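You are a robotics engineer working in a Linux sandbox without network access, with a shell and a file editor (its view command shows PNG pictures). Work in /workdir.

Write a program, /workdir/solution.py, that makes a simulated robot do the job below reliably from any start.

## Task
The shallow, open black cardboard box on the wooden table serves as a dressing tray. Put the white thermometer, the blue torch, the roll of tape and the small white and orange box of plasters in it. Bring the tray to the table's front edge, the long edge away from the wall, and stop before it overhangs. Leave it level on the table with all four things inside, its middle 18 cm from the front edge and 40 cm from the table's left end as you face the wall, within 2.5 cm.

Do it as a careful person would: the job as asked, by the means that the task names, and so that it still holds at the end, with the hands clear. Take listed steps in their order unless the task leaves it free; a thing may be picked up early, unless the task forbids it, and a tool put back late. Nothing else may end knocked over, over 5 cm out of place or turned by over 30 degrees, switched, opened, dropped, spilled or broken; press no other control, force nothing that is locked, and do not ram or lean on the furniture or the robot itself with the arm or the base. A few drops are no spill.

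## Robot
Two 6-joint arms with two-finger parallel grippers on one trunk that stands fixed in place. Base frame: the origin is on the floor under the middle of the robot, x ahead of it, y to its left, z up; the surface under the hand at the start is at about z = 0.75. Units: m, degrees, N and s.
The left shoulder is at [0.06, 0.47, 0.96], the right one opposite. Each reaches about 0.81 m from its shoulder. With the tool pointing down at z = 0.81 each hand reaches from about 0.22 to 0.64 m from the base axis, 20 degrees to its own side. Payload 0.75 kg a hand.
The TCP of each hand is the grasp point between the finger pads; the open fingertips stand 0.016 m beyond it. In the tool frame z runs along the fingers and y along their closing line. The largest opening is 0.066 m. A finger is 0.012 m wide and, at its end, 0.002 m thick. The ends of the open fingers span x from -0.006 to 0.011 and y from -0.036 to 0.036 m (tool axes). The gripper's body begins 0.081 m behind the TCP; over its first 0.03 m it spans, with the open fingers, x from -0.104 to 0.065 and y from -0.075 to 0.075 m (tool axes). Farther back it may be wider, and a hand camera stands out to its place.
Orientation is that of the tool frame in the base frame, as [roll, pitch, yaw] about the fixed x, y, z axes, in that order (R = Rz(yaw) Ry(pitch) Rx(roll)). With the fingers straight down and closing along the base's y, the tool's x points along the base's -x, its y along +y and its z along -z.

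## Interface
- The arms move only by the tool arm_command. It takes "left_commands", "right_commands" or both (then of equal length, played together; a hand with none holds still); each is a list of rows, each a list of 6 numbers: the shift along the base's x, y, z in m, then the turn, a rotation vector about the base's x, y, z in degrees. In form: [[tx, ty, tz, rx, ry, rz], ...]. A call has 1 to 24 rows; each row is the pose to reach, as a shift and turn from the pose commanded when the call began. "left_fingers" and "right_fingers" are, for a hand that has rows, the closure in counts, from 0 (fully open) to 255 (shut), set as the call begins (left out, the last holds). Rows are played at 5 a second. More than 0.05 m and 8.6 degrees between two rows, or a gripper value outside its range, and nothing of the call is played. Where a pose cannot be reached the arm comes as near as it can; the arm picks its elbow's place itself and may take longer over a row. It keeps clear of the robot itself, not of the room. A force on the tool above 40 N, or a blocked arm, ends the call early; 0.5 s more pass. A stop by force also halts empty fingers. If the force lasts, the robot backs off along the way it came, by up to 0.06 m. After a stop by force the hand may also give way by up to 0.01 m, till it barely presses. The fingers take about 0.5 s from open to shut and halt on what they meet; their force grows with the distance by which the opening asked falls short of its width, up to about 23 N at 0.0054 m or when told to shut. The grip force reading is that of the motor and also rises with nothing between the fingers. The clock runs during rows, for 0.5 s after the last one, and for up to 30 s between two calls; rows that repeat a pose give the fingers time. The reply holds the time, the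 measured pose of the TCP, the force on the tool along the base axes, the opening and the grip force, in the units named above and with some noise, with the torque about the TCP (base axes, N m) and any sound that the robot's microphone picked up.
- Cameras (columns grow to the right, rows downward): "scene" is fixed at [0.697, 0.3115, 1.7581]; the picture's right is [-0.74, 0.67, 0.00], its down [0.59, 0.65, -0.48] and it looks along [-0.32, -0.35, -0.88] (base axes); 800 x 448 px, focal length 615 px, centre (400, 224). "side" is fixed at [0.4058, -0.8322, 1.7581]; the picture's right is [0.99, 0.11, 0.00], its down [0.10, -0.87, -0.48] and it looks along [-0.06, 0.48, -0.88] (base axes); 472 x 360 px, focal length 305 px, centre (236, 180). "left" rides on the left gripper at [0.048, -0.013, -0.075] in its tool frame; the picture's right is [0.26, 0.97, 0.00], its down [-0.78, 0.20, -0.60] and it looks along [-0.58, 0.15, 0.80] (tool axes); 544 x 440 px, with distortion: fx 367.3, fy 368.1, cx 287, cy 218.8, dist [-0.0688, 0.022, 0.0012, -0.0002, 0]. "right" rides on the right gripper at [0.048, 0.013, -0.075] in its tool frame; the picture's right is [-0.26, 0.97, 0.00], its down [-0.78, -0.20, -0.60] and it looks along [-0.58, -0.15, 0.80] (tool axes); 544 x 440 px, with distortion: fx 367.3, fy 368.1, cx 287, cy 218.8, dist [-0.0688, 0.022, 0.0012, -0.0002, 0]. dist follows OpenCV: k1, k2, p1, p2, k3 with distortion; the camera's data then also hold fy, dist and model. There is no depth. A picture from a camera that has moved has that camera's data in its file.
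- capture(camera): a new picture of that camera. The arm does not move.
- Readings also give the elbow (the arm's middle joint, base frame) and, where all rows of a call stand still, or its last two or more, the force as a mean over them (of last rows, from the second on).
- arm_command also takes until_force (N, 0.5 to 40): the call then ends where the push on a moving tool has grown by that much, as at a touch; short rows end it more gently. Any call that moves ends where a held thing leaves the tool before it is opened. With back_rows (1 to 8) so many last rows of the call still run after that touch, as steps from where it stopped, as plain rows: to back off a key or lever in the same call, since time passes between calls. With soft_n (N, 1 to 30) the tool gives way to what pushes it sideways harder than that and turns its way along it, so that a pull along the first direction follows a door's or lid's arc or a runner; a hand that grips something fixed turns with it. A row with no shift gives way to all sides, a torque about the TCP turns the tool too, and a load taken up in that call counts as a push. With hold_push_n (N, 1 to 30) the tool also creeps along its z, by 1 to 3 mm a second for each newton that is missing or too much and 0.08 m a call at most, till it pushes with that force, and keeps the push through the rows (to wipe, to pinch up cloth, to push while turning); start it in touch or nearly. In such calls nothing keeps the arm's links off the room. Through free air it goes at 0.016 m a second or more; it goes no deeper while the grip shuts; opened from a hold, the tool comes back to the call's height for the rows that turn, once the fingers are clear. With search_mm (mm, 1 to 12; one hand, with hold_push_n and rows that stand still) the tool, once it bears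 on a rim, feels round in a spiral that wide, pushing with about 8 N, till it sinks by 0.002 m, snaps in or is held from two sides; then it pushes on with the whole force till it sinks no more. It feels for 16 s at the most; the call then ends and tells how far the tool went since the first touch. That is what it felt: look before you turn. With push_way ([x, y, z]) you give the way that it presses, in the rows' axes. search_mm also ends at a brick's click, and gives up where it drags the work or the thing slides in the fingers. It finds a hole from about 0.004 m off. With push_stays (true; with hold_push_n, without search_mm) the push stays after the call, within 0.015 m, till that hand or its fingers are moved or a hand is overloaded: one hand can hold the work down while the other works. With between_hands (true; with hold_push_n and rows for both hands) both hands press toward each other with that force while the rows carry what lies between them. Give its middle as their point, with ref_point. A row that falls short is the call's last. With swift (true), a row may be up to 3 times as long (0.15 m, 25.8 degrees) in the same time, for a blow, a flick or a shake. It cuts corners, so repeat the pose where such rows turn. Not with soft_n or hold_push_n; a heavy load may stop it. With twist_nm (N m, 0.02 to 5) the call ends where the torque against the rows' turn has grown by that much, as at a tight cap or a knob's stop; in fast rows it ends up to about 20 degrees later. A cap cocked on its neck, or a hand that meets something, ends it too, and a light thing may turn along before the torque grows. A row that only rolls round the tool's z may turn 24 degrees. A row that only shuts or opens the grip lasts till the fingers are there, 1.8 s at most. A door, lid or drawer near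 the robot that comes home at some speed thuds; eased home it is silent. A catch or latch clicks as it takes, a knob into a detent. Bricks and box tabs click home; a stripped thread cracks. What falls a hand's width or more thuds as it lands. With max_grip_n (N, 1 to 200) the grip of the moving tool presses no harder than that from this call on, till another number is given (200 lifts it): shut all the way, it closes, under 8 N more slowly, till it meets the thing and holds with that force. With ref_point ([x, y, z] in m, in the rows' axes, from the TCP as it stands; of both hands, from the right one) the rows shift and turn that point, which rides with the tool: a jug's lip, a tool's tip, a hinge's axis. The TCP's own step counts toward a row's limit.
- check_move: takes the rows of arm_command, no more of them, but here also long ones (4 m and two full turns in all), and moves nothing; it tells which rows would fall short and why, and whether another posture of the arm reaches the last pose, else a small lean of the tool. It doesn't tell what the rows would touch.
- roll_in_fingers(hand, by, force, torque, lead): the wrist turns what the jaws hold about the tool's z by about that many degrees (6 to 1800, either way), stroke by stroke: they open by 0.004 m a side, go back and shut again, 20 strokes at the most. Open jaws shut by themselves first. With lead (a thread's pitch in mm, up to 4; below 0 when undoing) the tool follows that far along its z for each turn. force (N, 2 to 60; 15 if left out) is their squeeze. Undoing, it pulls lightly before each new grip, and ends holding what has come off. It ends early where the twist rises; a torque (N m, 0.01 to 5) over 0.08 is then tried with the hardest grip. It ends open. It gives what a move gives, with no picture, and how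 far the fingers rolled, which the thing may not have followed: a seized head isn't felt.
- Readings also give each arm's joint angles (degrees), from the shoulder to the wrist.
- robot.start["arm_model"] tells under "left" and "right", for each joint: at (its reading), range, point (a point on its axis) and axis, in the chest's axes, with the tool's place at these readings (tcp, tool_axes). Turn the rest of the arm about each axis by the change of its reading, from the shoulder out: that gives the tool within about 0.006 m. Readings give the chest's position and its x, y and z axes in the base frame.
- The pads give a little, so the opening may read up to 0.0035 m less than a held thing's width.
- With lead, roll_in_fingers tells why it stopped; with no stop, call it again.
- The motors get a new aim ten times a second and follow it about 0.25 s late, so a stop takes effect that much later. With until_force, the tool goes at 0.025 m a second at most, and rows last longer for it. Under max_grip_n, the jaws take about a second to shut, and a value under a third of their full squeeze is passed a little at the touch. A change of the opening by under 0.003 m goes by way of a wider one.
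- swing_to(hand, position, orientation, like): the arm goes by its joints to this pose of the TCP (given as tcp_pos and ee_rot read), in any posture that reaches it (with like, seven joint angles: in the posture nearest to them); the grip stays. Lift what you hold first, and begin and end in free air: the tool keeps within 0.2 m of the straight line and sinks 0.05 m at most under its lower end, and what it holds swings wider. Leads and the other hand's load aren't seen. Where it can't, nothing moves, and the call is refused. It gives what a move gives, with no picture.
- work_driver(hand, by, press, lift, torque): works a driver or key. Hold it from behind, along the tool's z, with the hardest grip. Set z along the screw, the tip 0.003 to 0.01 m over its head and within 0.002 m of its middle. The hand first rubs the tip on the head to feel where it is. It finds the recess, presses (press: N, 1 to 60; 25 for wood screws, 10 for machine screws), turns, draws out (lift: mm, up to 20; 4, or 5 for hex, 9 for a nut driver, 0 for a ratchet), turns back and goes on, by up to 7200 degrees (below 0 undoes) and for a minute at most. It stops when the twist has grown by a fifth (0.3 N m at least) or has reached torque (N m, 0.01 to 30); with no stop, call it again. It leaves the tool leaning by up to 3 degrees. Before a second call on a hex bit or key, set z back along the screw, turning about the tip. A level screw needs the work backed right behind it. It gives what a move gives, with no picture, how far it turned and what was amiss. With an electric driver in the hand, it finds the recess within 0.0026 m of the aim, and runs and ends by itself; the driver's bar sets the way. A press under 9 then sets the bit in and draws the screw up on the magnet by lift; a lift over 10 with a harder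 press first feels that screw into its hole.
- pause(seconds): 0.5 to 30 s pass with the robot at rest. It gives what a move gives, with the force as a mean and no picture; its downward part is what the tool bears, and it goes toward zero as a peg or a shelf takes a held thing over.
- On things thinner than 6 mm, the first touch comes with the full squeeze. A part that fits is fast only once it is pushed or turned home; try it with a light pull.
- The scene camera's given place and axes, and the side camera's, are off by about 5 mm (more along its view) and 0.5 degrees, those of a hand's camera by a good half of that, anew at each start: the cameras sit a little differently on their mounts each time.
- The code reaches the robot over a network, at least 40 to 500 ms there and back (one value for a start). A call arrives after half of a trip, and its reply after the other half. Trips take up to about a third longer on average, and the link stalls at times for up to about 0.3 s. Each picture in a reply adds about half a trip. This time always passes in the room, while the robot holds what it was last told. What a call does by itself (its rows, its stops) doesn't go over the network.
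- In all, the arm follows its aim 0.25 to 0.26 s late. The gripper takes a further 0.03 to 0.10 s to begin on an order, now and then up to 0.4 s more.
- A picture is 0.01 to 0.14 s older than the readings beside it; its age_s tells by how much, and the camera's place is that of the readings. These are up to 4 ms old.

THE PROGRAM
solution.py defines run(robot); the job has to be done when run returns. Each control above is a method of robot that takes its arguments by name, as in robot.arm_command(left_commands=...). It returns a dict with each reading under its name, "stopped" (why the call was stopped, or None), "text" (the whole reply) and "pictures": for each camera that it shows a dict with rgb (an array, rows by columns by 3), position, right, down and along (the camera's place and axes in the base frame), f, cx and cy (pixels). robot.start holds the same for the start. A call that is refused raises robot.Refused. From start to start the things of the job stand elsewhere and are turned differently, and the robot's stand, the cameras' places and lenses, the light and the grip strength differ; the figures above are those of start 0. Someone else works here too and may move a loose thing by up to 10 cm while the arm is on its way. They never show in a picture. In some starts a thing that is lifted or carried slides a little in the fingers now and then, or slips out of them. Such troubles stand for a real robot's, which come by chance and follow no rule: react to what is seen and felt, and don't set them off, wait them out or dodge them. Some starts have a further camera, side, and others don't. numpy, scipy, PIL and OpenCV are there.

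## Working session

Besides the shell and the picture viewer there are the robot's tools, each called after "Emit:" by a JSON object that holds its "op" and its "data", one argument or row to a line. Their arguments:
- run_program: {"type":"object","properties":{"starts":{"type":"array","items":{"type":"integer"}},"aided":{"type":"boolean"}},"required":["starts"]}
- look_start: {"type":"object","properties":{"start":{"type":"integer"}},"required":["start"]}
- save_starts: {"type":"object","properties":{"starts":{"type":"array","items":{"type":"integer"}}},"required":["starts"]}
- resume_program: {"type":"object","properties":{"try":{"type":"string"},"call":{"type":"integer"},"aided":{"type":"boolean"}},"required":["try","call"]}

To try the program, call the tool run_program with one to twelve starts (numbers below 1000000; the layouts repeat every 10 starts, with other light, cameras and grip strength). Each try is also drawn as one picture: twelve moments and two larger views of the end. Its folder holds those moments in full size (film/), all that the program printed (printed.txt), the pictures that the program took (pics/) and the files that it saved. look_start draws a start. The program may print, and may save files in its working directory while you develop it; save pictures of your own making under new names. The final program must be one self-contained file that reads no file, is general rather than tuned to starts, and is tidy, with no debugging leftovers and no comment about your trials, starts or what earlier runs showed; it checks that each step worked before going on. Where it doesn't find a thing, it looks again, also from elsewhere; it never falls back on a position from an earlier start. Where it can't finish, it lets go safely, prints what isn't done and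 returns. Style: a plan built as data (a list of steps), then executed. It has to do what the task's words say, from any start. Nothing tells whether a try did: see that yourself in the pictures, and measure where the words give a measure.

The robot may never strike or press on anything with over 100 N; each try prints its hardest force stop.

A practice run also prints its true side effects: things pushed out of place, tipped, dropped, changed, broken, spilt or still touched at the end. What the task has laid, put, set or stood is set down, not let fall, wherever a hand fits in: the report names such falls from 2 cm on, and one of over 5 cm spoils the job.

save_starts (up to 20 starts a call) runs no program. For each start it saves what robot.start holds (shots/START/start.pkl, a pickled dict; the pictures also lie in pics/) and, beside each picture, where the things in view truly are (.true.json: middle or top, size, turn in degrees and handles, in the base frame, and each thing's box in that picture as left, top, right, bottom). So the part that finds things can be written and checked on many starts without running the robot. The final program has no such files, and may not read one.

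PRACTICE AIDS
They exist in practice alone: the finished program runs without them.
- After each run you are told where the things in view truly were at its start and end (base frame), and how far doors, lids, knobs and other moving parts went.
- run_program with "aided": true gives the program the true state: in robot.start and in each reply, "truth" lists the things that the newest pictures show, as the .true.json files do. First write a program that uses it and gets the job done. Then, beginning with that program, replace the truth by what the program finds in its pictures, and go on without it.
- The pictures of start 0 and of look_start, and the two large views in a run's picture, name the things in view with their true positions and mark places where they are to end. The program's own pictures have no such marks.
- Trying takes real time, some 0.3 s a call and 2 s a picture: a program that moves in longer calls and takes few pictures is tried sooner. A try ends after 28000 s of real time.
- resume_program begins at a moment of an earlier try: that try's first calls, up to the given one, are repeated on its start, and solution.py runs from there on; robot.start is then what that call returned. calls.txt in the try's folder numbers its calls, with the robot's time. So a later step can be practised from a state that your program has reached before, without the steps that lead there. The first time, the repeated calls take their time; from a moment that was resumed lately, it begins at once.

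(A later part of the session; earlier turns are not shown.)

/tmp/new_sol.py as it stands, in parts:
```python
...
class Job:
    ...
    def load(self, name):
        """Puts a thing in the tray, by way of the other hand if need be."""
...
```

View /workdir/runs/023_start209/film.png

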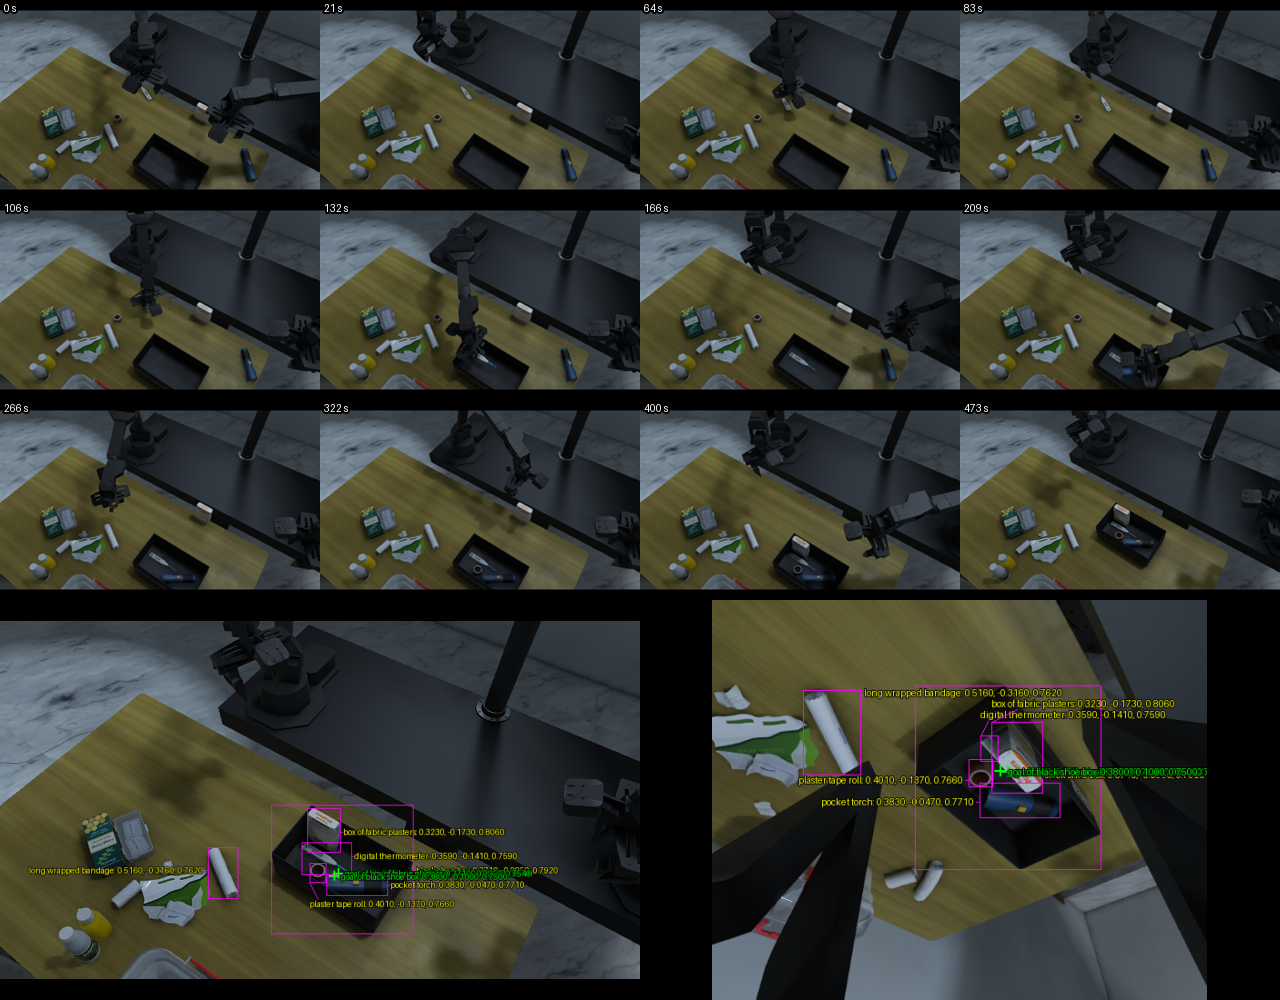

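```bash
cd /workdir && ls runs/023_start209 runs/023_start209/film && grep -n -A12 'def truth' dev/*.py | head -40; python3 - <<'E'
import json,glob
f=sorted(glob.glob('/workdir/shots/9/pics/*scene*.true.json'))
print(f)
d=json.load(open(f[0]))
for x in (d['things'] if isinstance(d,dict) else d):
    if 'table' in x['name'] or 'shoe' in x['name']: print(x)
if isinstance(d,dict): print({k:v for k,v in d.items() if k!='things'})
E
```

```text
runs/023_start209:
calls.txt
film
film.png
pics
printed.txt
solution.py

runs/023_start209/film:
00_0s.png
01_21s.png
02_64s.png
03_83s.png
04_106s.png
05_132s.png
06_166s.png
07_209s.png
08_266s.png
09_322s.png
10_400s.png
11_473s.png
dev/lib.py:7:def truth(s):
dev/lib.py-8-    q={}
dev/lib.py-9-    for t in json.load(open(f'/workdir/shots/{s%10}/pics/000_scene.true.json'))['things']:
dev/lib.py-10-        if t['name'] in NAMES: q[NAMES[t['name']]]=np.r_[t['centre'][:2],np.radians(t['yaw'])]
dev/lib.py-11-        if t['name']=='table front strip': q['table']=np.array([round((t['top'][0]-.1263)/.05)*.05+TABLE_SIZE[0]/2,t['top'][1],0])
dev/lib.py-12-    return q
dev/lib.py-13-def show(v,items,tray=None):
dev/lib.py-14-    im=(255*(np.clip(v.rgb-4,0,255)[:,:,::-1]/255.)**.6).astype(np.uint8).copy()
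dev/lib.py-15-    for it in items:
dev/lib.py-16-        if it is None: continue
dev/lib.py-17-        sh=it.shape;eye=it.pose.to_inner(v.camera.p[None])[0];s=sh.edge-eye
dev/lib.py-18-        P=it.pose.to_outer(sh.edge[(dot(sh.faces,s).prod(0)<0)|sh.bright_edge])
dev/lib.py-19-        for u in v.project(P): cv2.circle(im,tuple(np.round(u).astype(int)),1,(0,0,255),-1)
--
dev/vis0.py:87:def truthposes(tr):
dev/vis0.py-88-    q={}
dev/vis0.py-89-    for t in tr:
dev/vis0.py-90-        if t['name'] in SH: q[t['name']]=np.r_[t['centre'][:2],np.radians(t['yaw'])]
dev/vis0.py-91-        if t['name']=='table front strip': q['table']=np.array([t['top'][0]-.122,t['top'][1]+.6,0])
dev/vis0.py-92-    return q
dev/vis0.py-93-def truecam(v,Q):
dev/vis0.py-94-    best=None
dev/vis0.py-95-    for rng in(30,20,12,8,5,3,3):
dev/vis0.py-96-        ob=[(n,edges(v,n,q,rng)) for n,q in Q.items()]
dev/vis0.py-97-        ob=[(n,o) for n,o in ob if o is not None and len(o[0])]
dev/vis0.py-98-        P=np.vstack([place(o[0],Q[n]) for n,o in ob]);U=np.vstack([o[1] for n,o in ob]);N=np.vstack([o[2] for n,o in ob])
dev/vis0.py-99-        f=lambda e:np.r_[((v.proj(P,e)-U)*N).sum(1),e[:3]/.01,e[3:]/.1]
['/workdir/shots/9/pics/000_scene.true.json']
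{'name': 'shoe box', 'top': [0.501, -0.013, 0.754], 'size': [0.254, 0.144], 'yaw': -90.0}
{'name': 'black shoe box', 'centre': [0.501, -0.013, 0.792], 'size': [0.26, 0.15, 0.085], 'yaw': -90.0, 'tilt': 0, 'foot_top_z': [0.75, 0.835], 'box': [342, 308, 535, 448]}
{'name': 'table front strip', 'top': [0.322, -0.3, 0.75], 'size': [1.12, 0.24], 'yaw': -90.0}
{'time_s': 0.0}
```

```bash
cd /workdir && python3 - <<'E'
import glob,cv2,numpy as np
ims=[]
for s in range(200,210):
    f=sorted(glob.glob(f'runs/023_start{s}/film/*.png'))[-1]
    im=cv2.imread(f); im=(255*(im/255.)**.7).astype(np.uint8)
    im=cv2.resize(im,(640,358)); cv2.putText(im,str(s),(8,24),0,.8,(0,255,255),2); ims.append(im)
ims+=[np.zeros_like(ims[0])]*2
cv2.imwrite('/tmp/ends.png',np.vstack([np.hstack(ims[i:i+3]) for i in range(0,12,3)]))
G=[(.43,0),(.33,.05),(.43,-.05),(.38,-.05),(.43,-.05),(.38,-.05),(.38,.05),(.38,-.05),(.33,0),(.38,-.1)]
E=[(.426,.005),(.332,.051),(.424,-.046),(.374,-.047),(.424,-.046),(.374,-.049),(.373,.053),(.371,-.047),(.33,.002),(.371,-.095)]
print(np.round(np.linalg.norm(np.subtract(E,G),axis=1)*1e3,1))
E
```

```text
[ 6.4  2.2  7.2  6.7  7.2  6.1  7.6  9.5  2.  10.3]
```

View /tmp/ends.png

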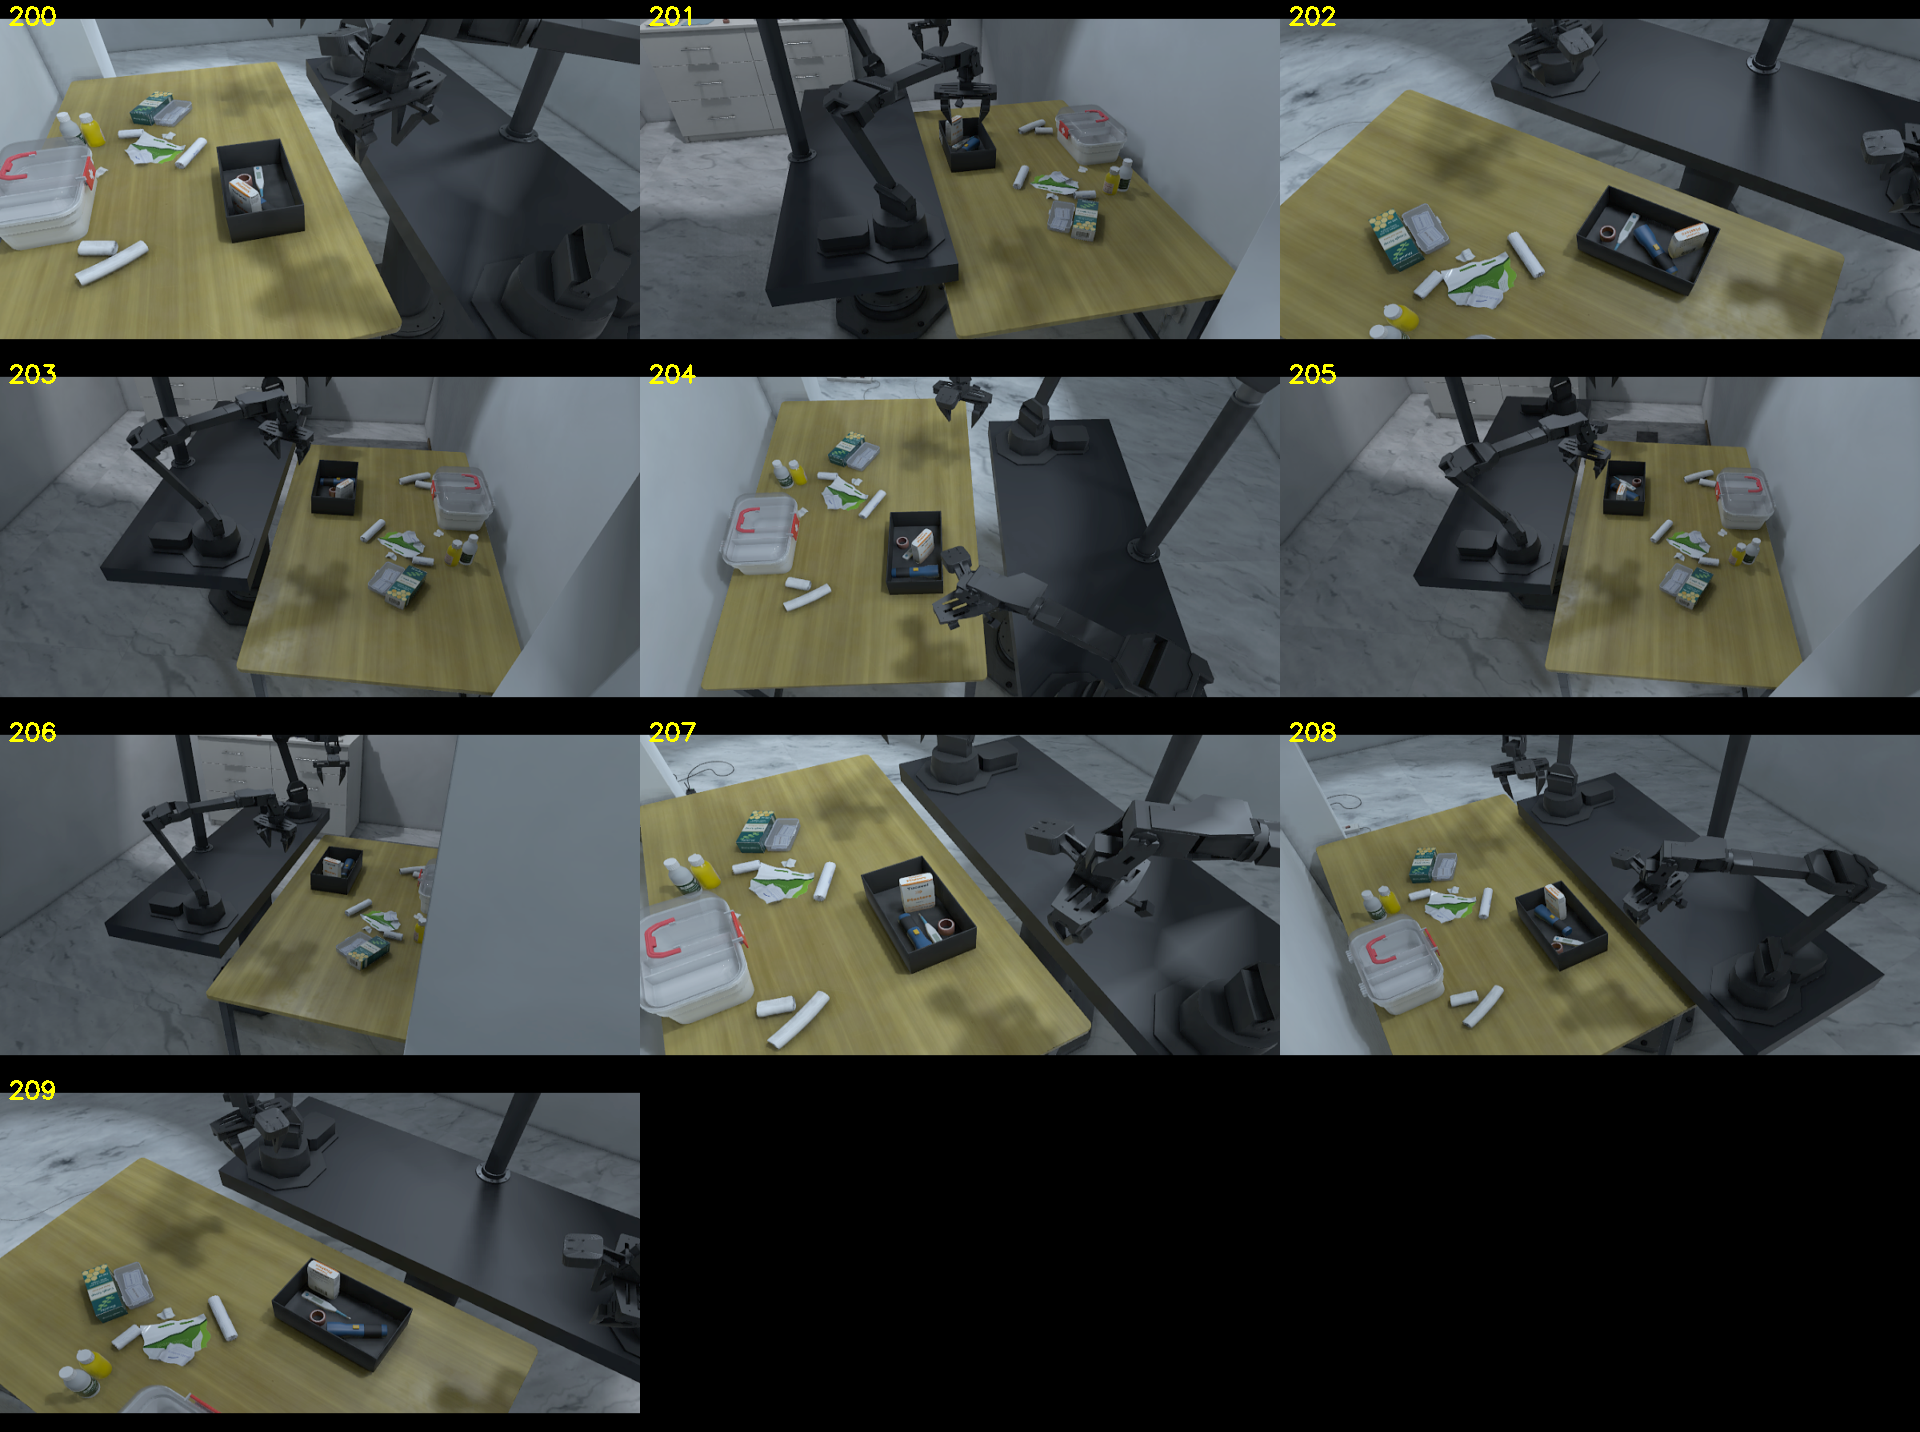

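Emit:
{"op": "run_program", "data": {
  "starts": [310,311,312,313,314,315,316,317,318,319],
  "aided": false
}}

```text
start 310: the program ran to its end; ended at 396 s after 285 calls; force stops 0; side effects: none; picture: runs/024_start310/film.png
truly, at the start (base frame, m): digital thermometer middle [0.372, -0.186, 0.755], turned 177.0 degrees; shoe box top [0.523, -0.001, 0.754], turned -90.0 degrees; pocket torch middle [0.283, 0.115, 0.767], turned -118.0 degrees; plaster tape roll middle [0.387, -0.095, 0.762], turned -108.0 degrees; box of fabric plasters middle [0.291, -0.017, 0.802], turned 36.0 degrees; black shoe box middle [0.523, -0.001, 0.792], turned -90.0 degrees; table front strip top [0.372, -0.2, 0.75], turned -90.0 degrees; thermometer button middle [0.425, -0.188, 0.762], slid to -0.0 (shut 0.0, open 0.001); torch switch middle [0.282, 0.113, 0.784], slid to 0.0 (shut 0.0, open 0.008); long wrapped bandage middle [0.566, -0.216, 0.762]; paper scrap middle [0.628, -0.333, 0.754]; torn foil wrapper middle [0.662, -0.269, 0.753]; torn paper sleeve middle [0.691, -0.236, 0.754]; clear case lid middle [0.61, -0.448, 0.778], turned to -0.0 degrees (shut 0.0, open 95.0); iodine swab sachet middle [0.62, -0.431, 0.758]; alcohol swab sachet middle [0.625, -0.425, 0.756]
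truly, at the end (base frame, m): digital thermometer middle [0.418, -0.043, 0.759], turned 90.0 degrees; shoe box top [0.425, 0.004, 0.754], turned -90.0 degrees; pocket torch middle [0.427, 0.06, 0.771], turned -2.0 degrees; plaster tape roll middle [0.466, -0.014, 0.766], turned -61.0 degrees; box of fabric plasters middle [0.452, -0.073, 0.806], turned 81.0 degrees; black shoe box middle [0.425, 0.004, 0.792], turned -90.0 degrees; table front strip top [0.372, -0.2, 0.75], turned -90.0 degrees; long wrapped bandage middle [0.566, -0.216, 0.762]; torch switch middle [0.43, 0.043, 0.77], slid to 0.0006 (shut 0.0, open 0.008)
truly, parts that move: thermometer button slides from 0 (shut) to 1 (open) mm: -0 at the start, -0 to -0 on the way, -0 at the end; torch switch slides from 0 (shut) to 8 (open) mm: 0 at the start, 0 to 0.6 on the way, 0.6 at the end; clear case lid turns from 0 (shut) to 95 (open) degrees: -0 at the start, -0 to -0 on the way, -0 at the end; red latch turns from 0 (shut) to 70 (open) degrees: 0 at the start, 0 to 0 on the way, 0 at the end; first-aid box lid turns from 0 (shut) to 90 (open) degrees: -0 at the start, -0 to -0 on the way, -0 at the end; red carry handle turns from 0 (shut) to 90 (open) degrees: -0 at the start, -0 to -0 on the way, -0 at the end
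Done: all four things are in the tray, and the tray is at its place.

start 311: the program ran to its end; ended at 479 s after 339 calls; force stops 0; side effects: none; picture: runs/024_start311/film.png
truly, at the start (base frame, m): digital thermometer middle [0.3, -0.264, 0.755], turned -127.0 degrees; shoe box top [0.474, 0.073, 0.754], turned -90.0 degrees; pocket torch middle [0.404, 0.301, 0.767], turned 135.0 degrees; plaster tape roll middle [0.258, -0.093, 0.762], turned -3.0 degrees; box of fabric plasters middle [0.342, 0.07, 0.802], turned 46.0 degrees; black shoe box middle [0.474, 0.073, 0.792], turned -90.0 degrees; table front strip top [0.272, -0.15, 0.75], turned -90.0 degrees; thermometer button middle [0.333, -0.221, 0.762], slid to -0.0 (shut 0.0, open 0.001); long wrapped bandage middle [0.466, -0.166, 0.762]; torn foil wrapper middle [0.562, -0.219, 0.753]; red latch middle [0.66, -0.013, 0.848], turned to 0.0 degrees (shut 0.0, open 70.0); torn paper sleeve middle [0.591, -0.186, 0.754]; paper scrap middle [0.528, -0.283, 0.754]; torch switch middle [0.402, 0.303, 0.784], slid to 0.0 (shut 0.0, open 0.008); clear case lid middle [0.51, -0.398, 0.778], turned to -0.0 degrees (shut 0.0, open 95.0); alcohol swab sachet middle [0.525, -0.375, 0.756]
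truly, at the end (base frame, m): digital thermometer middle [0.324, 0.098, 0.759], turned -89.0 degrees; shoe box top [0.333, 0.052, 0.754], turned -90.0 degrees; pocket torch middle [0.332, -0.014, 0.771], turned 144.0 degrees; plaster tape roll middle [0.367, 0.103, 0.766], turned 111.0 degrees; box of fabric plasters middle [0.363, 0.041, 0.806], turned -77.0 degrees; black shoe box middle [0.333, 0.052, 0.792], turned -90.0 degrees; table front strip top [0.272, -0.15, 0.75], turned -90.0 degrees; long wrapped bandage middle [0.466, -0.166, 0.762]; clear case lid middle [0.51, -0.398, 0.778], turned to -0.0 degrees (shut 0.0, open 95.0); torch switch middle [0.33, -0.013, 0.788], slid to 0.0 (shut 0.0, open 0.008); paper scrap middle [0.528, -0.283, 0.754]; alcohol swab sachet middle [0.496, -0.423, 0.756]; clear plastic case middle [0.509, -0.398, 0.761], turned -118.0 degrees; iodine swab sachet middle [0.52, -0.381, 0.758]; alcohol swab sachet middle [0.525, -0.375, 0.756]
truly, parts that move: thermometer button slides from 0 (shut) to 1 (open) mm: -0 at the start, -0 to -0 on the way, -0 at the end; red latch turns from 0 (shut) to 70 (open) degrees: 0 at the start, 0 to 0 on the way, 0 at the end; torch switch slides from 0 (shut) to 8 (open) mm: 0 at the start, 0 to 0 on the way, 0 at the end; clear case lid turns from 0 (shut) to 95 (open) degrees: -0 at the start, -0 to -0 on the way, -0 at the end; first-aid box lid turns from 0 (shut) to 90 (open) degrees: -0 at the start, -0 to -0 on the way, -0 at the end; red carry handle turns from 0 (shut) to 90 (open) degrees: -0 at the start, -0 to -0 on the way, -0 at the end
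Done: all four things are in the tray, and the tray is at its place.

start 312: the program ran to its end; ended at 467 s after 328 calls; force stops 0; side effects: none; picture: runs/024_start312/film.png
truly, at the start (base frame, m): digital thermometer middle [0.325, -0.171, 0.755], turned 47.0 degrees; shoe box top [0.568, -0.042, 0.754], turned -90.0 degrees; pocket torch middle [0.337, 0.243, 0.767], turned -111.0 degrees; plaster tape roll middle [0.453, -0.098, 0.762], turned -149.0 degrees; box of fabric plasters middle [0.282, -0.061, 0.802], turned -92.0 degrees; black shoe box middle [0.568, -0.042, 0.792], turned -90.0 degrees; table front strip top [0.372, -0.25, 0.75], turned -90.0 degrees; torch switch middle [0.337, 0.24, 0.784], slid to 0.0 (shut 0.0, open 0.008); long wrapped bandage middle [0.566, -0.266, 0.762]; torn foil wrapper middle [0.662, -0.319, 0.753]; paper scrap middle [0.628, -0.383, 0.754]; red latch middle [0.76, -0.113, 0.848], turned to 0.0 degrees (shut 0.0, open 70.0); torn paper sleeve middle [0.691, -0.286, 0.754]
truly, at the end (base frame, m): digital thermometer middle [0.428, -0.106, 0.759], turned 0.0 degrees; shoe box top [0.425, -0.044, 0.754], turned -90.0 degrees; pocket torch middle [0.425, -0.039, 0.771], turned -2.0 degrees; plaster tape roll middle [0.436, -0.142, 0.766], turned -71.0 degrees; box of fabric plasters middle [0.42, 0.024, 0.806], turned -41.0 degrees; black shoe box middle [0.425, -0.044, 0.792], turned -90.0 degrees; table front strip top [0.372, -0.25, 0.75], turned -90.0 degrees; torch switch middle [0.427, -0.039, 0.788], slid to -0.0 (shut 0.0, open 0.008); long wrapped bandage middle [0.566, -0.266, 0.762]
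truly, parts that move: torch switch slides from 0 (shut) to 8 (open) mm: 0 at the start, 0 to 0 on the way, -0 at the end; red latch turns from 0 (shut) to 70 (open) degrees: 0 at the start, 0 to 0 on the way, 0 at the end; thermometer button slides from 0 (shut) to 1 (open) mm: -0 at the start, -0 to -0 on the way, -0 at the end; clear case lid turns from 0 (shut) to 95 (open) degrees: -0 at the start, -0 to -0 on the way, -0 at the end; first-aid box lid turns from 0 (shut) to 90 (open) degrees: -0 at the start, -0 to -0 on the way, -0 at the end; red carry handle turns from 0 (shut) to 90 (open) degrees: -0 at the start, -0 to -0 on the way, -0 at the end
Done: all four things are in the tray, and the tray is at its place.

start 313: the program ran to its end; ended at 426 s after 280 calls; force stops 0; side effects: none; picture: runs/024_start313/film.png
truly, at the start (base frame, m): digital thermometer middle [0.363, -0.321, 0.755], turned 71.0 degrees; shoe box top [0.518, -0.009, 0.754], turned -90.0 degrees; pocket torch middle [0.365, 0.244, 0.767], turned -86.0 degrees; plaster tape roll middle [0.399, -0.089, 0.762], turned 48.0 degrees; box of fabric plasters middle [0.268, 0.045, 0.802], turned -29.0 degrees; black shoe box middle [0.518, -0.009, 0.792], turned -90.0 degrees; table front strip top [0.322, -0.25, 0.75], turned -90.0 degrees; long wrapped bandage middle [0.516, -0.266, 0.762]; thermometer button middle [0.345, -0.371, 0.762], slid to -0.0 (shut 0.0, open 0.001); torch switch middle [0.365, 0.241, 0.784], slid to 0.0 (shut 0.0, open 0.008); torn foil wrapper middle [0.612, -0.319, 0.753]; red latch middle [0.71, -0.113, 0.848], turned to 0.0 degrees (shut 0.0, open 70.0); torn paper sleeve middle [0.641, -0.286, 0.754]; paper scrap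 middle [0.578, -0.383, 0.754]; clear case lid middle [0.559, -0.498, 0.778], turned to -0.0 degrees (shut 0.0, open 95.0); iodine swab sachet middle [0.57, -0.481, 0.758]
truly, at the end (base frame, m): digital thermometer middle [0.366, -0.103, 0.759], turned -124.0 degrees; shoe box top [0.369, -0.048, 0.754], turned -89.0 degrees; pocket torch middle [0.371, 0.01, 0.771], turned -179.0 degrees; plaster tape roll middle [0.344, -0.064, 0.766], turned 54.0 degrees; box of fabric plasters middle [0.389, -0.114, 0.806], turned -120.0 degrees; black shoe box middle [0.369, -0.048, 0.792], turned -89.0 degrees; table front strip top [0.322, -0.25, 0.75], turned -90.0 degrees; torch switch middle [0.368, 0.01, 0.788], slid to -0.0 (shut 0.0, open 0.008); long wrapped bandage middle [0.516, -0.266, 0.762]; thermometer button middle [0.396, -0.058, 0.766], slid to -0.0 (shut 0.0, open 0.001)
truly, parts that move: thermometer button slides from 0 (shut) to 1 (open) mm: -0 at the start, -0 to -0 on the way, -0 at the end; torch switch slides from 0 (shut) to 8 (open) mm: 0 at the start, 0 to 0 on the way, -0 at the end; red latch turns from 0 (shut) to 70 (open) degrees: 0 at the start, 0 to 0 on the way, 0 at the end; clear case lid turns from 0 (shut) to 95 (open) degrees: -0 at the start, -0 to -0 on the way, -0 at the end; first-aid box lid turns from 0 (shut) to 90 (open) degrees: -0 at the start, -0 to -0 on the way, -0 at the end; red carry handle turns from 0 (shut) to 90 (open) degrees: -0 at the start, -0 to -0 on the way, -0 at the end
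Done: all four things are in the tray, and the tray is at its place.

start 314: the program ran to its end; ended at 378 s after 271 calls; force stops 0; side effects: none; picture: runs/024_start314/film.png
truly, at the start (base frame, m): digital thermometer middle [0.365, -0.127, 0.755], turned -11.0 degrees; shoe box top [0.52, 0.006, 0.754], turned -90.0 degrees; pocket torch middle [0.478, 0.215, 0.767], turned 59.0 degrees; plaster tape roll middle [0.484, -0.325, 0.762], turned 111.0 degrees; box of fabric plasters middle [0.289, -0.033, 0.802], turned -163.0 degrees; black shoe box middle [0.52, 0.006, 0.792], turned -90.0 degrees; table front strip top [0.372, -0.25, 0.75], turned -90.0 degrees; thermometer button middle [0.313, -0.116, 0.762], slid to -0.0 (shut 0.0, open 0.001); torch switch middle [0.479, 0.217, 0.784], slid to 0.0 (shut 0.0, open 0.008); long wrapped bandage middle [0.566, -0.266, 0.762]
truly, at the end (base frame, m): digital thermometer middle [0.427, -0.108, 0.759], turned 3.0 degrees; shoe box top [0.422, -0.046, 0.754], turned -89.0 degrees; pocket torch middle [0.423, 0.005, 0.771], turned 92.0 degrees; plaster tape roll middle [0.466, -0.054, 0.766], turned 50.0 degrees; box of fabric plasters middle [0.409, -0.077, 0.806], turned -177.0 degrees; black shoe box middle [0.422, -0.046, 0.792], turned -89.0 degrees; table front strip top [0.372, -0.25, 0.75], turned -90.0 degrees; torch switch middle [0.422, 0.008, 0.788], slid to -0.0 (shut 0.0, open 0.008); long wrapped bandage middle [0.566, -0.266, 0.762]
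truly, parts that move: thermometer button slides from 0 (shut) to 1 (open) mm: -0 at the start, -0 to -0 on the way, -0 at the end; torch switch slides from 0 (shut) to 8 (open) mm: 0 at the start, 0 to 0 on the way, -0 at the end; clear case lid turns from 0 (shut) to 95 (open) degrees: -0 at the start, -0 to -0 on the way, -0 at the end; red latch turns from 0 (shut) to 70 (open) degrees: 0 at the start, 0 to 0 on the way, 0 at the end; first-aid box lid turns from 0 (shut) to 90 (open) degrees: -0 at the start, -0 to -0 on the way, -0 at the end; red carry handle turns from 0 (shut) to 90 (open) degrees: -0 at the start, -0 to -0 on the way, -0 at the end; carton flap turns from 0 (shut) to 88 (open) degrees: -0 at the start, -0 to -0 on the way, -0 at the end
Done: all four things are in the tray, and the tray is at its place.

start 315: the program ran to its end; ended at 486 s after 273 calls; force stops 0; side effects: none; picture: runs/024_start315/film.png
truly, at the start (base frame, m): digital thermometer middle [0.279, -0.281, 0.755], turned 131.0 degrees; shoe box top [0.489, 0.065, 0.754], turned -90.0 degrees; pocket torch middle [0.32, 0.071, 0.767], turned 17.0 degrees; plaster tape roll middle [0.388, -0.193, 0.762], turned 130.0 degrees; box of fabric plasters middle [0.406, -0.116, 0.802], turned -94.0 degrees; black shoe box middle [0.489, 0.065, 0.792], turned -90.0 degrees; table front strip top [0.322, -0.25, 0.75], turned -90.0 degrees; thermometer button middle [0.315, -0.321, 0.762], slid to -0.0 (shut 0.0, open 0.001); torch switch middle [0.322, 0.071, 0.784], slid to 0.0 (shut 0.0, open 0.008); long wrapped bandage middle [0.516, -0.266, 0.762]; paper scrap middle [0.578, -0.383, 0.754]; torn foil wrapper middle [0.612, -0.319, 0.753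]; torn paper sleeve middle [0.641, -0.286, 0.754]; red latch middle [0.71, -0.113, 0.848], turned to 0.0 degrees (shut 0.0, open 70.0); clear case lid middle [0.559, -0.498, 0.778], turned to -0.0 degrees (shut 0.0, open 95.0); iodine swab sachet middle [0.57, -0.481, 0.758]
truly, at the end (base frame, m): digital thermometer middle [0.363, -0.093, 0.759], turned 90.0 degrees; shoe box top [0.373, -0.044, 0.754], turned -89.0 degrees; pocket torch middle [0.372, 0.006, 0.771], turned -43.0 degrees; plaster tape roll middle [0.399, -0.08, 0.766], turned 112.0 degrees; box of fabric plasters middle [0.338, -0.127, 0.806], turned -90.0 degrees; black shoe box middle [0.373, -0.044, 0.792], turned -89.0 degrees; table front strip top [0.322, -0.25, 0.75], turned -90.0 degrees; long wrapped bandage middle [0.516, -0.266, 0.762]; torch switch middle [0.374, 0.003, 0.788], slid to -0.0 (shut 0.0, open 0.008)
truly, parts that move: thermometer button slides from 0 (shut) to 1 (open) mm: -0 at the start, -0 to -0 on the way, -0 at the end; torch switch slides from 0 (shut) to 8 (open) mm: 0 at the start, 0 to 0 on the way, -0 at the end; red latch turns from 0 (shut) to 70 (open) degrees: 0 at the start, 0 to 0 on the way, 0 at the end; clear case lid turns from 0 (shut) to 95 (open) degrees: -0 at the start, -0 to -0 on the way, -0 at the end; first-aid box lid turns from 0 (shut) to 90 (open) degrees: -0 at the start, -0 to -0 on the way, -0 at the end; red carry handle turns from 0 (shut) to 90 (open) degrees: -0 at the start, -0 to -0 on the way, -0 at the end
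Done: all four things are in the tray, and the tray is at its place.

start 316: the program ran to its end; ended at 490 s after 323 calls; force stops 0; side effects: none; picture: runs/024_start316/film.png
truly, at the start (base frame, m): digital thermometer middle [0.275, -0.286, 0.755], turned -74.0 degrees; shoe box top [0.532, 0.069, 0.754], turned -90.0 degrees; pocket torch middle [0.398, 0.334, 0.767], turned -49.0 degrees; plaster tape roll middle [0.342, -0.053, 0.762], turned -62.0 degrees; box of fabric plasters middle [0.39, 0.101, 0.802], turned -37.0 degrees; black shoe box middle [0.532, 0.069, 0.792], turned -90.0 degrees; table front strip top [0.322, -0.15, 0.75], turned -90.0 degrees; torch switch middle [0.399, 0.332, 0.784], slid to 0.0 (shut 0.0, open 0.008); long wrapped bandage middle [0.516, -0.166, 0.762]; torn foil wrapper middle [0.612, -0.219, 0.753]; paper scrap middle [0.578, -0.283, 0.754]; torn paper sleeve middle [0.641, -0.186, 0.754]; red latch middle [0.71, -0.013, 0.848], turned to 0.0 degrees (shut 0.0, open 70.0); long gauze roll middle [0.669, 0.19, 0.763]; clear case lid middle [0.559, -0.398, 0.778], turned to -0.0 degrees (shut 0.0, open 95.0); short gauze roll middle [0.702, 0.142, 0.764]
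truly, at the end (base frame, m): digital thermometer middle [0.369, 0.1, 0.759], turned -85.0 degrees; shoe box top [0.373, 0.053, 0.754], turned -90.0 degrees; pocket torch middle [0.374, 0.005, 0.771], turned -178.0 degrees; plaster tape roll middle [0.412, 0.099, 0.766], turned 1.0 degrees; box of fabric plasters middle [0.338, 0.099, 0.806], turned -85.0 degrees; black shoe box middle [0.373, 0.053, 0.792], turned -90.0 degrees; table front strip top [0.322, -0.15, 0.75], turned -90.0 degrees; long wrapped bandage middle [0.516, -0.166, 0.762]; torch switch middle [0.372, 0.005, 0.788], slid to -0.0 (shut 0.0, open 0.008); clear case lid middle [0.559, -0.398, 0.778], turned to -0.0 degrees (shut 0.0, open 95.0)
truly, parts that move: torch switch slides from 0 (shut) to 8 (open) mm: 0 at the start, 0 to 0 on the way, -0 at the end; red latch turns from 0 (shut) to 70 (open) degrees: 0 at the start, 0 to 0 on the way, 0 at the end; clear case lid turns from 0 (shut) to 95 (open) degrees: -0 at the start, -0 to -0 on the way, -0 at the end; thermometer button slides from 0 (shut) to 1 (open) mm: -0 at the start, -0 to -0 on the way, -0 at the end; first-aid box lid turns from 0 (shut) to 90 (open) degrees: -0 at the start, -0 to -0 on the way, -0 at the end; red carry handle turns from 0 (shut) to 90 (open) degrees: -0 at the start, -0 to -0 on the way, -0 at the end
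Done: all four things are in the tray, and the tray is at its place.

start 317: the program ran to its end; ended at 562 s after 404 calls; force stops 0; side effects: none; picture: runs/024_start317/film.png
truly, at the start (base frame, m): digital thermometer middle [0.344, -0.143, 0.755], turned 177.0 degrees; shoe box top [0.516, 0.09, 0.754], turned -90.0 degrees; pocket torch middle [0.296, 0.142, 0.767], turned -17.0 degrees; plaster tape roll middle [0.442, -0.259, 0.762], turned 144.0 degrees; box of fabric plasters middle [0.313, 0.026, 0.802], turned 34.0 degrees; black shoe box middle [0.516, 0.09, 0.792], turned -90.0 degrees; table front strip top [0.322, -0.25, 0.75], turned -90.0 degrees; thermometer button middle [0.398, -0.146, 0.762], slid to -0.0 (shut 0.0, open 0.001); long wrapped bandage middle [0.516, -0.266, 0.762]; torch switch middle [0.299, 0.141, 0.784], slid to 0.0 (shut 0.0, open 0.008); torn foil wrapper middle [0.612, -0.319, 0.753]; red latch middle [0.71, -0.113, 0.848], turned to 0.0 degrees (shut 0.0, open 70.0); torn paper sleeve middle [0.641, -0.286, 0.754]; paper scrap middle [0.578, -0.383, 0.754]; clear case lid middle [0.559, -0.498, 0.778], turned to -0.0 degrees (shut 0.0, open 95.0); alcohol swab sachet middle [0.575, -0.475, 0.756]
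truly, at the end (base frame, m): digital thermometer middle [0.359, 0.009, 0.759], turned -90.0 degrees; shoe box top [0.372, -0.045, 0.754], turned -89.0 degrees; pocket torch middle [0.397, 0.006, 0.771], turned 90.0 degrees; plaster tape roll middle [0.33, 0.0, 0.766], turned -3.0 degrees; box of fabric plasters middle [0.361, -0.086, 0.806], turned 162.0 degrees; black shoe box middle [0.372, -0.045, 0.792], turned -89.0 degrees; table front strip top [0.322, -0.25, 0.75], turned -90.0 degrees; long wrapped bandage middle [0.516, -0.266, 0.762]; torch switch middle [0.396, 0.009, 0.788], slid to -0.0 (shut 0.0, open 0.008)
truly, parts that move: thermometer button slides from 0 (shut) to 1 (open) mm: -0 at the start, -0 to -0 on the way, -0 at the end; torch switch slides from 0 (shut) to 8 (open) mm: 0 at the start, 0 to 0 on the way, -0 at the end; red latch turns from 0 (shut) to 70 (open) degrees: 0 at the start, 0 to 0 on the way, 0 at the end; clear case lid turns from 0 (shut) to 95 (open) degrees: -0 at the start, -0 to -0 on the way, -0 at the end; first-aid box lid turns from 0 (shut) to 90 (open) degrees: -0 at the start, -0 to -0 on the way, -0 at the end; red carry handle turns from 0 (shut) to 90 (open) degrees: -0 at the start, -0 to -0 on the way, -0 at the end
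Done: all four things are in the tray, and the tray is at its place.

start 318: the program ran to its end; ended at 529 s after 374 calls; force stops 0; side effects: none; picture: runs/024_start318/film.png
truly, at the start (base frame, m): digital thermometer middle [0.287, -0.335, 0.755], turned 85.0 degrees; shoe box top [0.485, 0.09, 0.754], turned -90.0 degrees; pocket torch middle [0.273, 0.341, 0.767], turned 128.0 degrees; plaster tape roll middle [0.375, -0.293, 0.762], turned -126.0 degrees; box of fabric plasters middle [0.35, -0.124, 0.802], turned 87.0 degrees; black shoe box middle [0.485, 0.09, 0.792], turned -90.0 degrees; table front strip top [0.272, -0.2, 0.75], turned -90.0 degrees; long wrapped bandage middle [0.466, -0.216, 0.762]; torn foil wrapper middle [0.562, -0.269, 0.753]; torn paper sleeve middle [0.591, -0.236, 0.754]; paper scrap middle [0.528, -0.333, 0.754]; red latch middle [0.66, -0.063, 0.848], turned to 0.0 degrees (shut 0.0, open 70.0); clear case lid middle [0.509, -0.448, 0.778], turned to -0.0 degrees (shut 0.0, open 95.0); alcohol swab sachet middle [0.525, -0.425, 0.756]; iodine swab sachet middle [0.52, -0.431, 0.758]; short wrapped bandage middle [0.621, -0.355, 0.763]
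truly, at the end (base frame, m): digital thermometer middle [0.316, 0.073, 0.759], turned 134.0 degrees; shoe box top [0.327, 0.005, 0.754], turned -90.0 degrees; pocket torch middle [0.323, -0.034, 0.771], turned -86.0 degrees; plaster tape roll middle [0.34, 0.102, 0.766], turned -47.0 degrees; box of fabric plasters middle [0.29, -0.073, 0.806], turned 95.0 degrees; black shoe box middle [0.327, 0.005, 0.792], turned -90.0 degrees; table front strip top [0.272, -0.2, 0.75], turned -90.0 degrees; long wrapped bandage middle [0.466, -0.216, 0.762]; torch switch middle [0.324, -0.036, 0.788], slid to -0.0 (shut 0.0, open 0.008); clear case lid middle [0.509, -0.448, 0.778], turned to -0.0 degrees (shut 0.0, open 95.0); paper scrap middle [0.528, -0.333, 0.754]; thermometer button middle [0.353, 0.034, 0.766], slid to -0.0 (shut 0.0, open 0.001); iodine swab sachet middle [0.52, -0.431, 0.758]; clear plastic case middle [0.509, -0.448, 0.761], turned -118.0 degrees; alcohol swab sachet middle [0.525, -0.425, 0.756]; alcohol swab sachet middle [0.496, -0.473, 0.756]
truly, parts that move: red latch turns from 0 (shut) to 70 (open) degrees: 0 at the start, 0 to 0 on the way, 0 at the end; clear case lid turns from 0 (shut) to 95 (open) degrees: -0 at the start, -0 to -0 on the way, -0 at the end; torch switch slides from 0 (shut) to 8 (open) mm: 0 at the start, 0 to 0 on the way, -0 at the end; thermometer button slides from 0 (shut) to 1 (open) mm: -0 at the start, -0 to -0 on the way, -0 at the end; first-aid box lid turns from 0 (shut) to 90 (open) degrees: -0 at the start, -0 to -0 on the way, -0 at the end; red carry handle turns from 0 (shut) to 90 (open) degrees: -0 at the start, -0 to -0 on the way, -0 at the end
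Done: all four things are in the tray, and the tray is at its place.

start 319: the program ran to its end; ended at 427 s after 275 calls; force stops 0; side effects: none; picture: runs/024_start319/film.png
truly, at the start (base frame, m): digital thermometer middle [0.227, -0.346, 0.755], turned -114.0 degrees; shoe box top [0.501, -0.013, 0.754], turned -90.0 degrees; pocket torch middle [0.3, 0.24, 0.767], turned 38.0 degrees; plaster tape roll middle [0.43, -0.351, 0.762], turned -177.0 degrees; box of fabric plasters middle [0.211, -0.023, 0.802], turned 88.0 degrees; black shoe box middle [0.501, -0.013, 0.792], turned -90.0 degrees; table front strip top [0.322, -0.3, 0.75], turned -90.0 degrees; torch switch middle [0.302, 0.242, 0.784], slid to 0.0 (shut 0.0, open 0.008); long wrapped bandage middle [0.516, -0.316, 0.762]; red latch middle [0.71, -0.163, 0.848], turned to 0.0 degrees (shut 0.0, open 70.0); torn foil wrapper middle [0.612, -0.369, 0.753]; long gauze roll middle [0.668, 0.04, 0.763]; torn paper sleeve middle [0.641, -0.336, 0.754]; paper scrap middle [0.578, -0.433, 0.754]; short gauze roll middle [0.702, -0.008, 0.764]
truly, at the end (base frame, m): digital thermometer middle [0.37, -0.133, 0.759], turned 87.0 degrees; shoe box top [0.372, -0.097, 0.754], turned -90.0 degrees; pocket torch middle [0.375, -0.039, 0.771], turned -180.0 degrees; plaster tape roll middle [0.405, -0.135, 0.766], turned -38.0 degrees; box of fabric plasters middle [0.336, -0.172, 0.806], turned -93.0 degrees; black shoe box middle [0.372, -0.097, 0.792], turned -90.0 degrees; table front strip top [0.322, -0.3, 0.75], turned -90.0 degrees; long wrapped bandage middle [0.516, -0.316, 0.762]
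truly, parts that move: torch switch slides from 0 (shut) to 8 (open) mm: 0 at the start, 0 to 0 on the way, -0 at the end; red latch turns from 0 (shut) to 70 (open) degrees: 0 at the start, 0 to 0 on the way, 0 at the end; thermometer button slides from 0 (shut) to 1 (open) mm: -0 at the start, -0 to -0 on the way, -0 at the end; clear case lid turns from 0 (shut) to 95 (open) degrees: -0 at the start, -0 to -0 on the way, -0 at the end; first-aid box lid turns from 0 (shut) to 90 (open) degrees: -0 at the start, -0 to -0 on the way, -0 at the end; red carry handle turns from 0 (shut) to 90 (open) degrees: -0 at the start, -0 to -0 on the way, -0 at the end
Done: all four things are in the tray, and the tray is at its place.
```

```bash
md5sum /workdir/solution.py
```

```text
2a2397edbb3a3c9bd18ce327d99112bf  /workdir/solution.py
```

```bash
cd /workdir && md5sum solution.py runs/023_start200/solution.py runs/024_start319/solution.py && cat runs/024_start3*/printed.txt | sort | uniq -c && python3 - <<'E'
import glob,cv2,numpy as np
ims=[]
for s in range(310,320):
    f=sorted(glob.glob(f'runs/024_start{s}/film/*.png'))[-1]
    im=cv2.imread(f); im=(255*(im/255.)**.7).astype(np.uint8)
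    im=cv2.resize(im,(640,358)); cv2.putText(im,str(s),(8,24),0,.8,(0,255,255),2); ims.append(im)
ims+=[np.zeros_like(ims[0])]*2
cv2.imwrite('/tmp/ends2.png',np.vstack([np.hstack(ims[i:i+3]) for i in range(0,12,3)]))
G=[(.43,0),(.33,.05),(.43,-.05),(.38,-.05),(.43,-.05),(.38,-.05),(.38,.05),(.38,-.05),(.33,0),(.38,-.1)]
E=[(.425,.004),(.333,.052),(.425,-.044),(.369,-.048),(.422,-.046),(.373,-.044),(.373,.053),(.372,-.045),(.327,.005),(.372,-.097)]
print(np.round(np.linalg.norm(np.subtract(E,G),axis=1)*1e3,1))
E
```

```text
2a2397edbb3a3c9bd18ce327d99112bf  solution.py
2a2397edbb3a3c9bd18ce327d99112bf  runs/023_start200/solution.py
2a2397edbb3a3c9bd18ce327d99112bf  runs/024_start319/solution.py
     10 Done: all four things are in the tray, and the tray is at its place.
[ 6.4  3.6  7.8 11.2  8.9  9.2  7.6  9.4  5.8  8.5]
```

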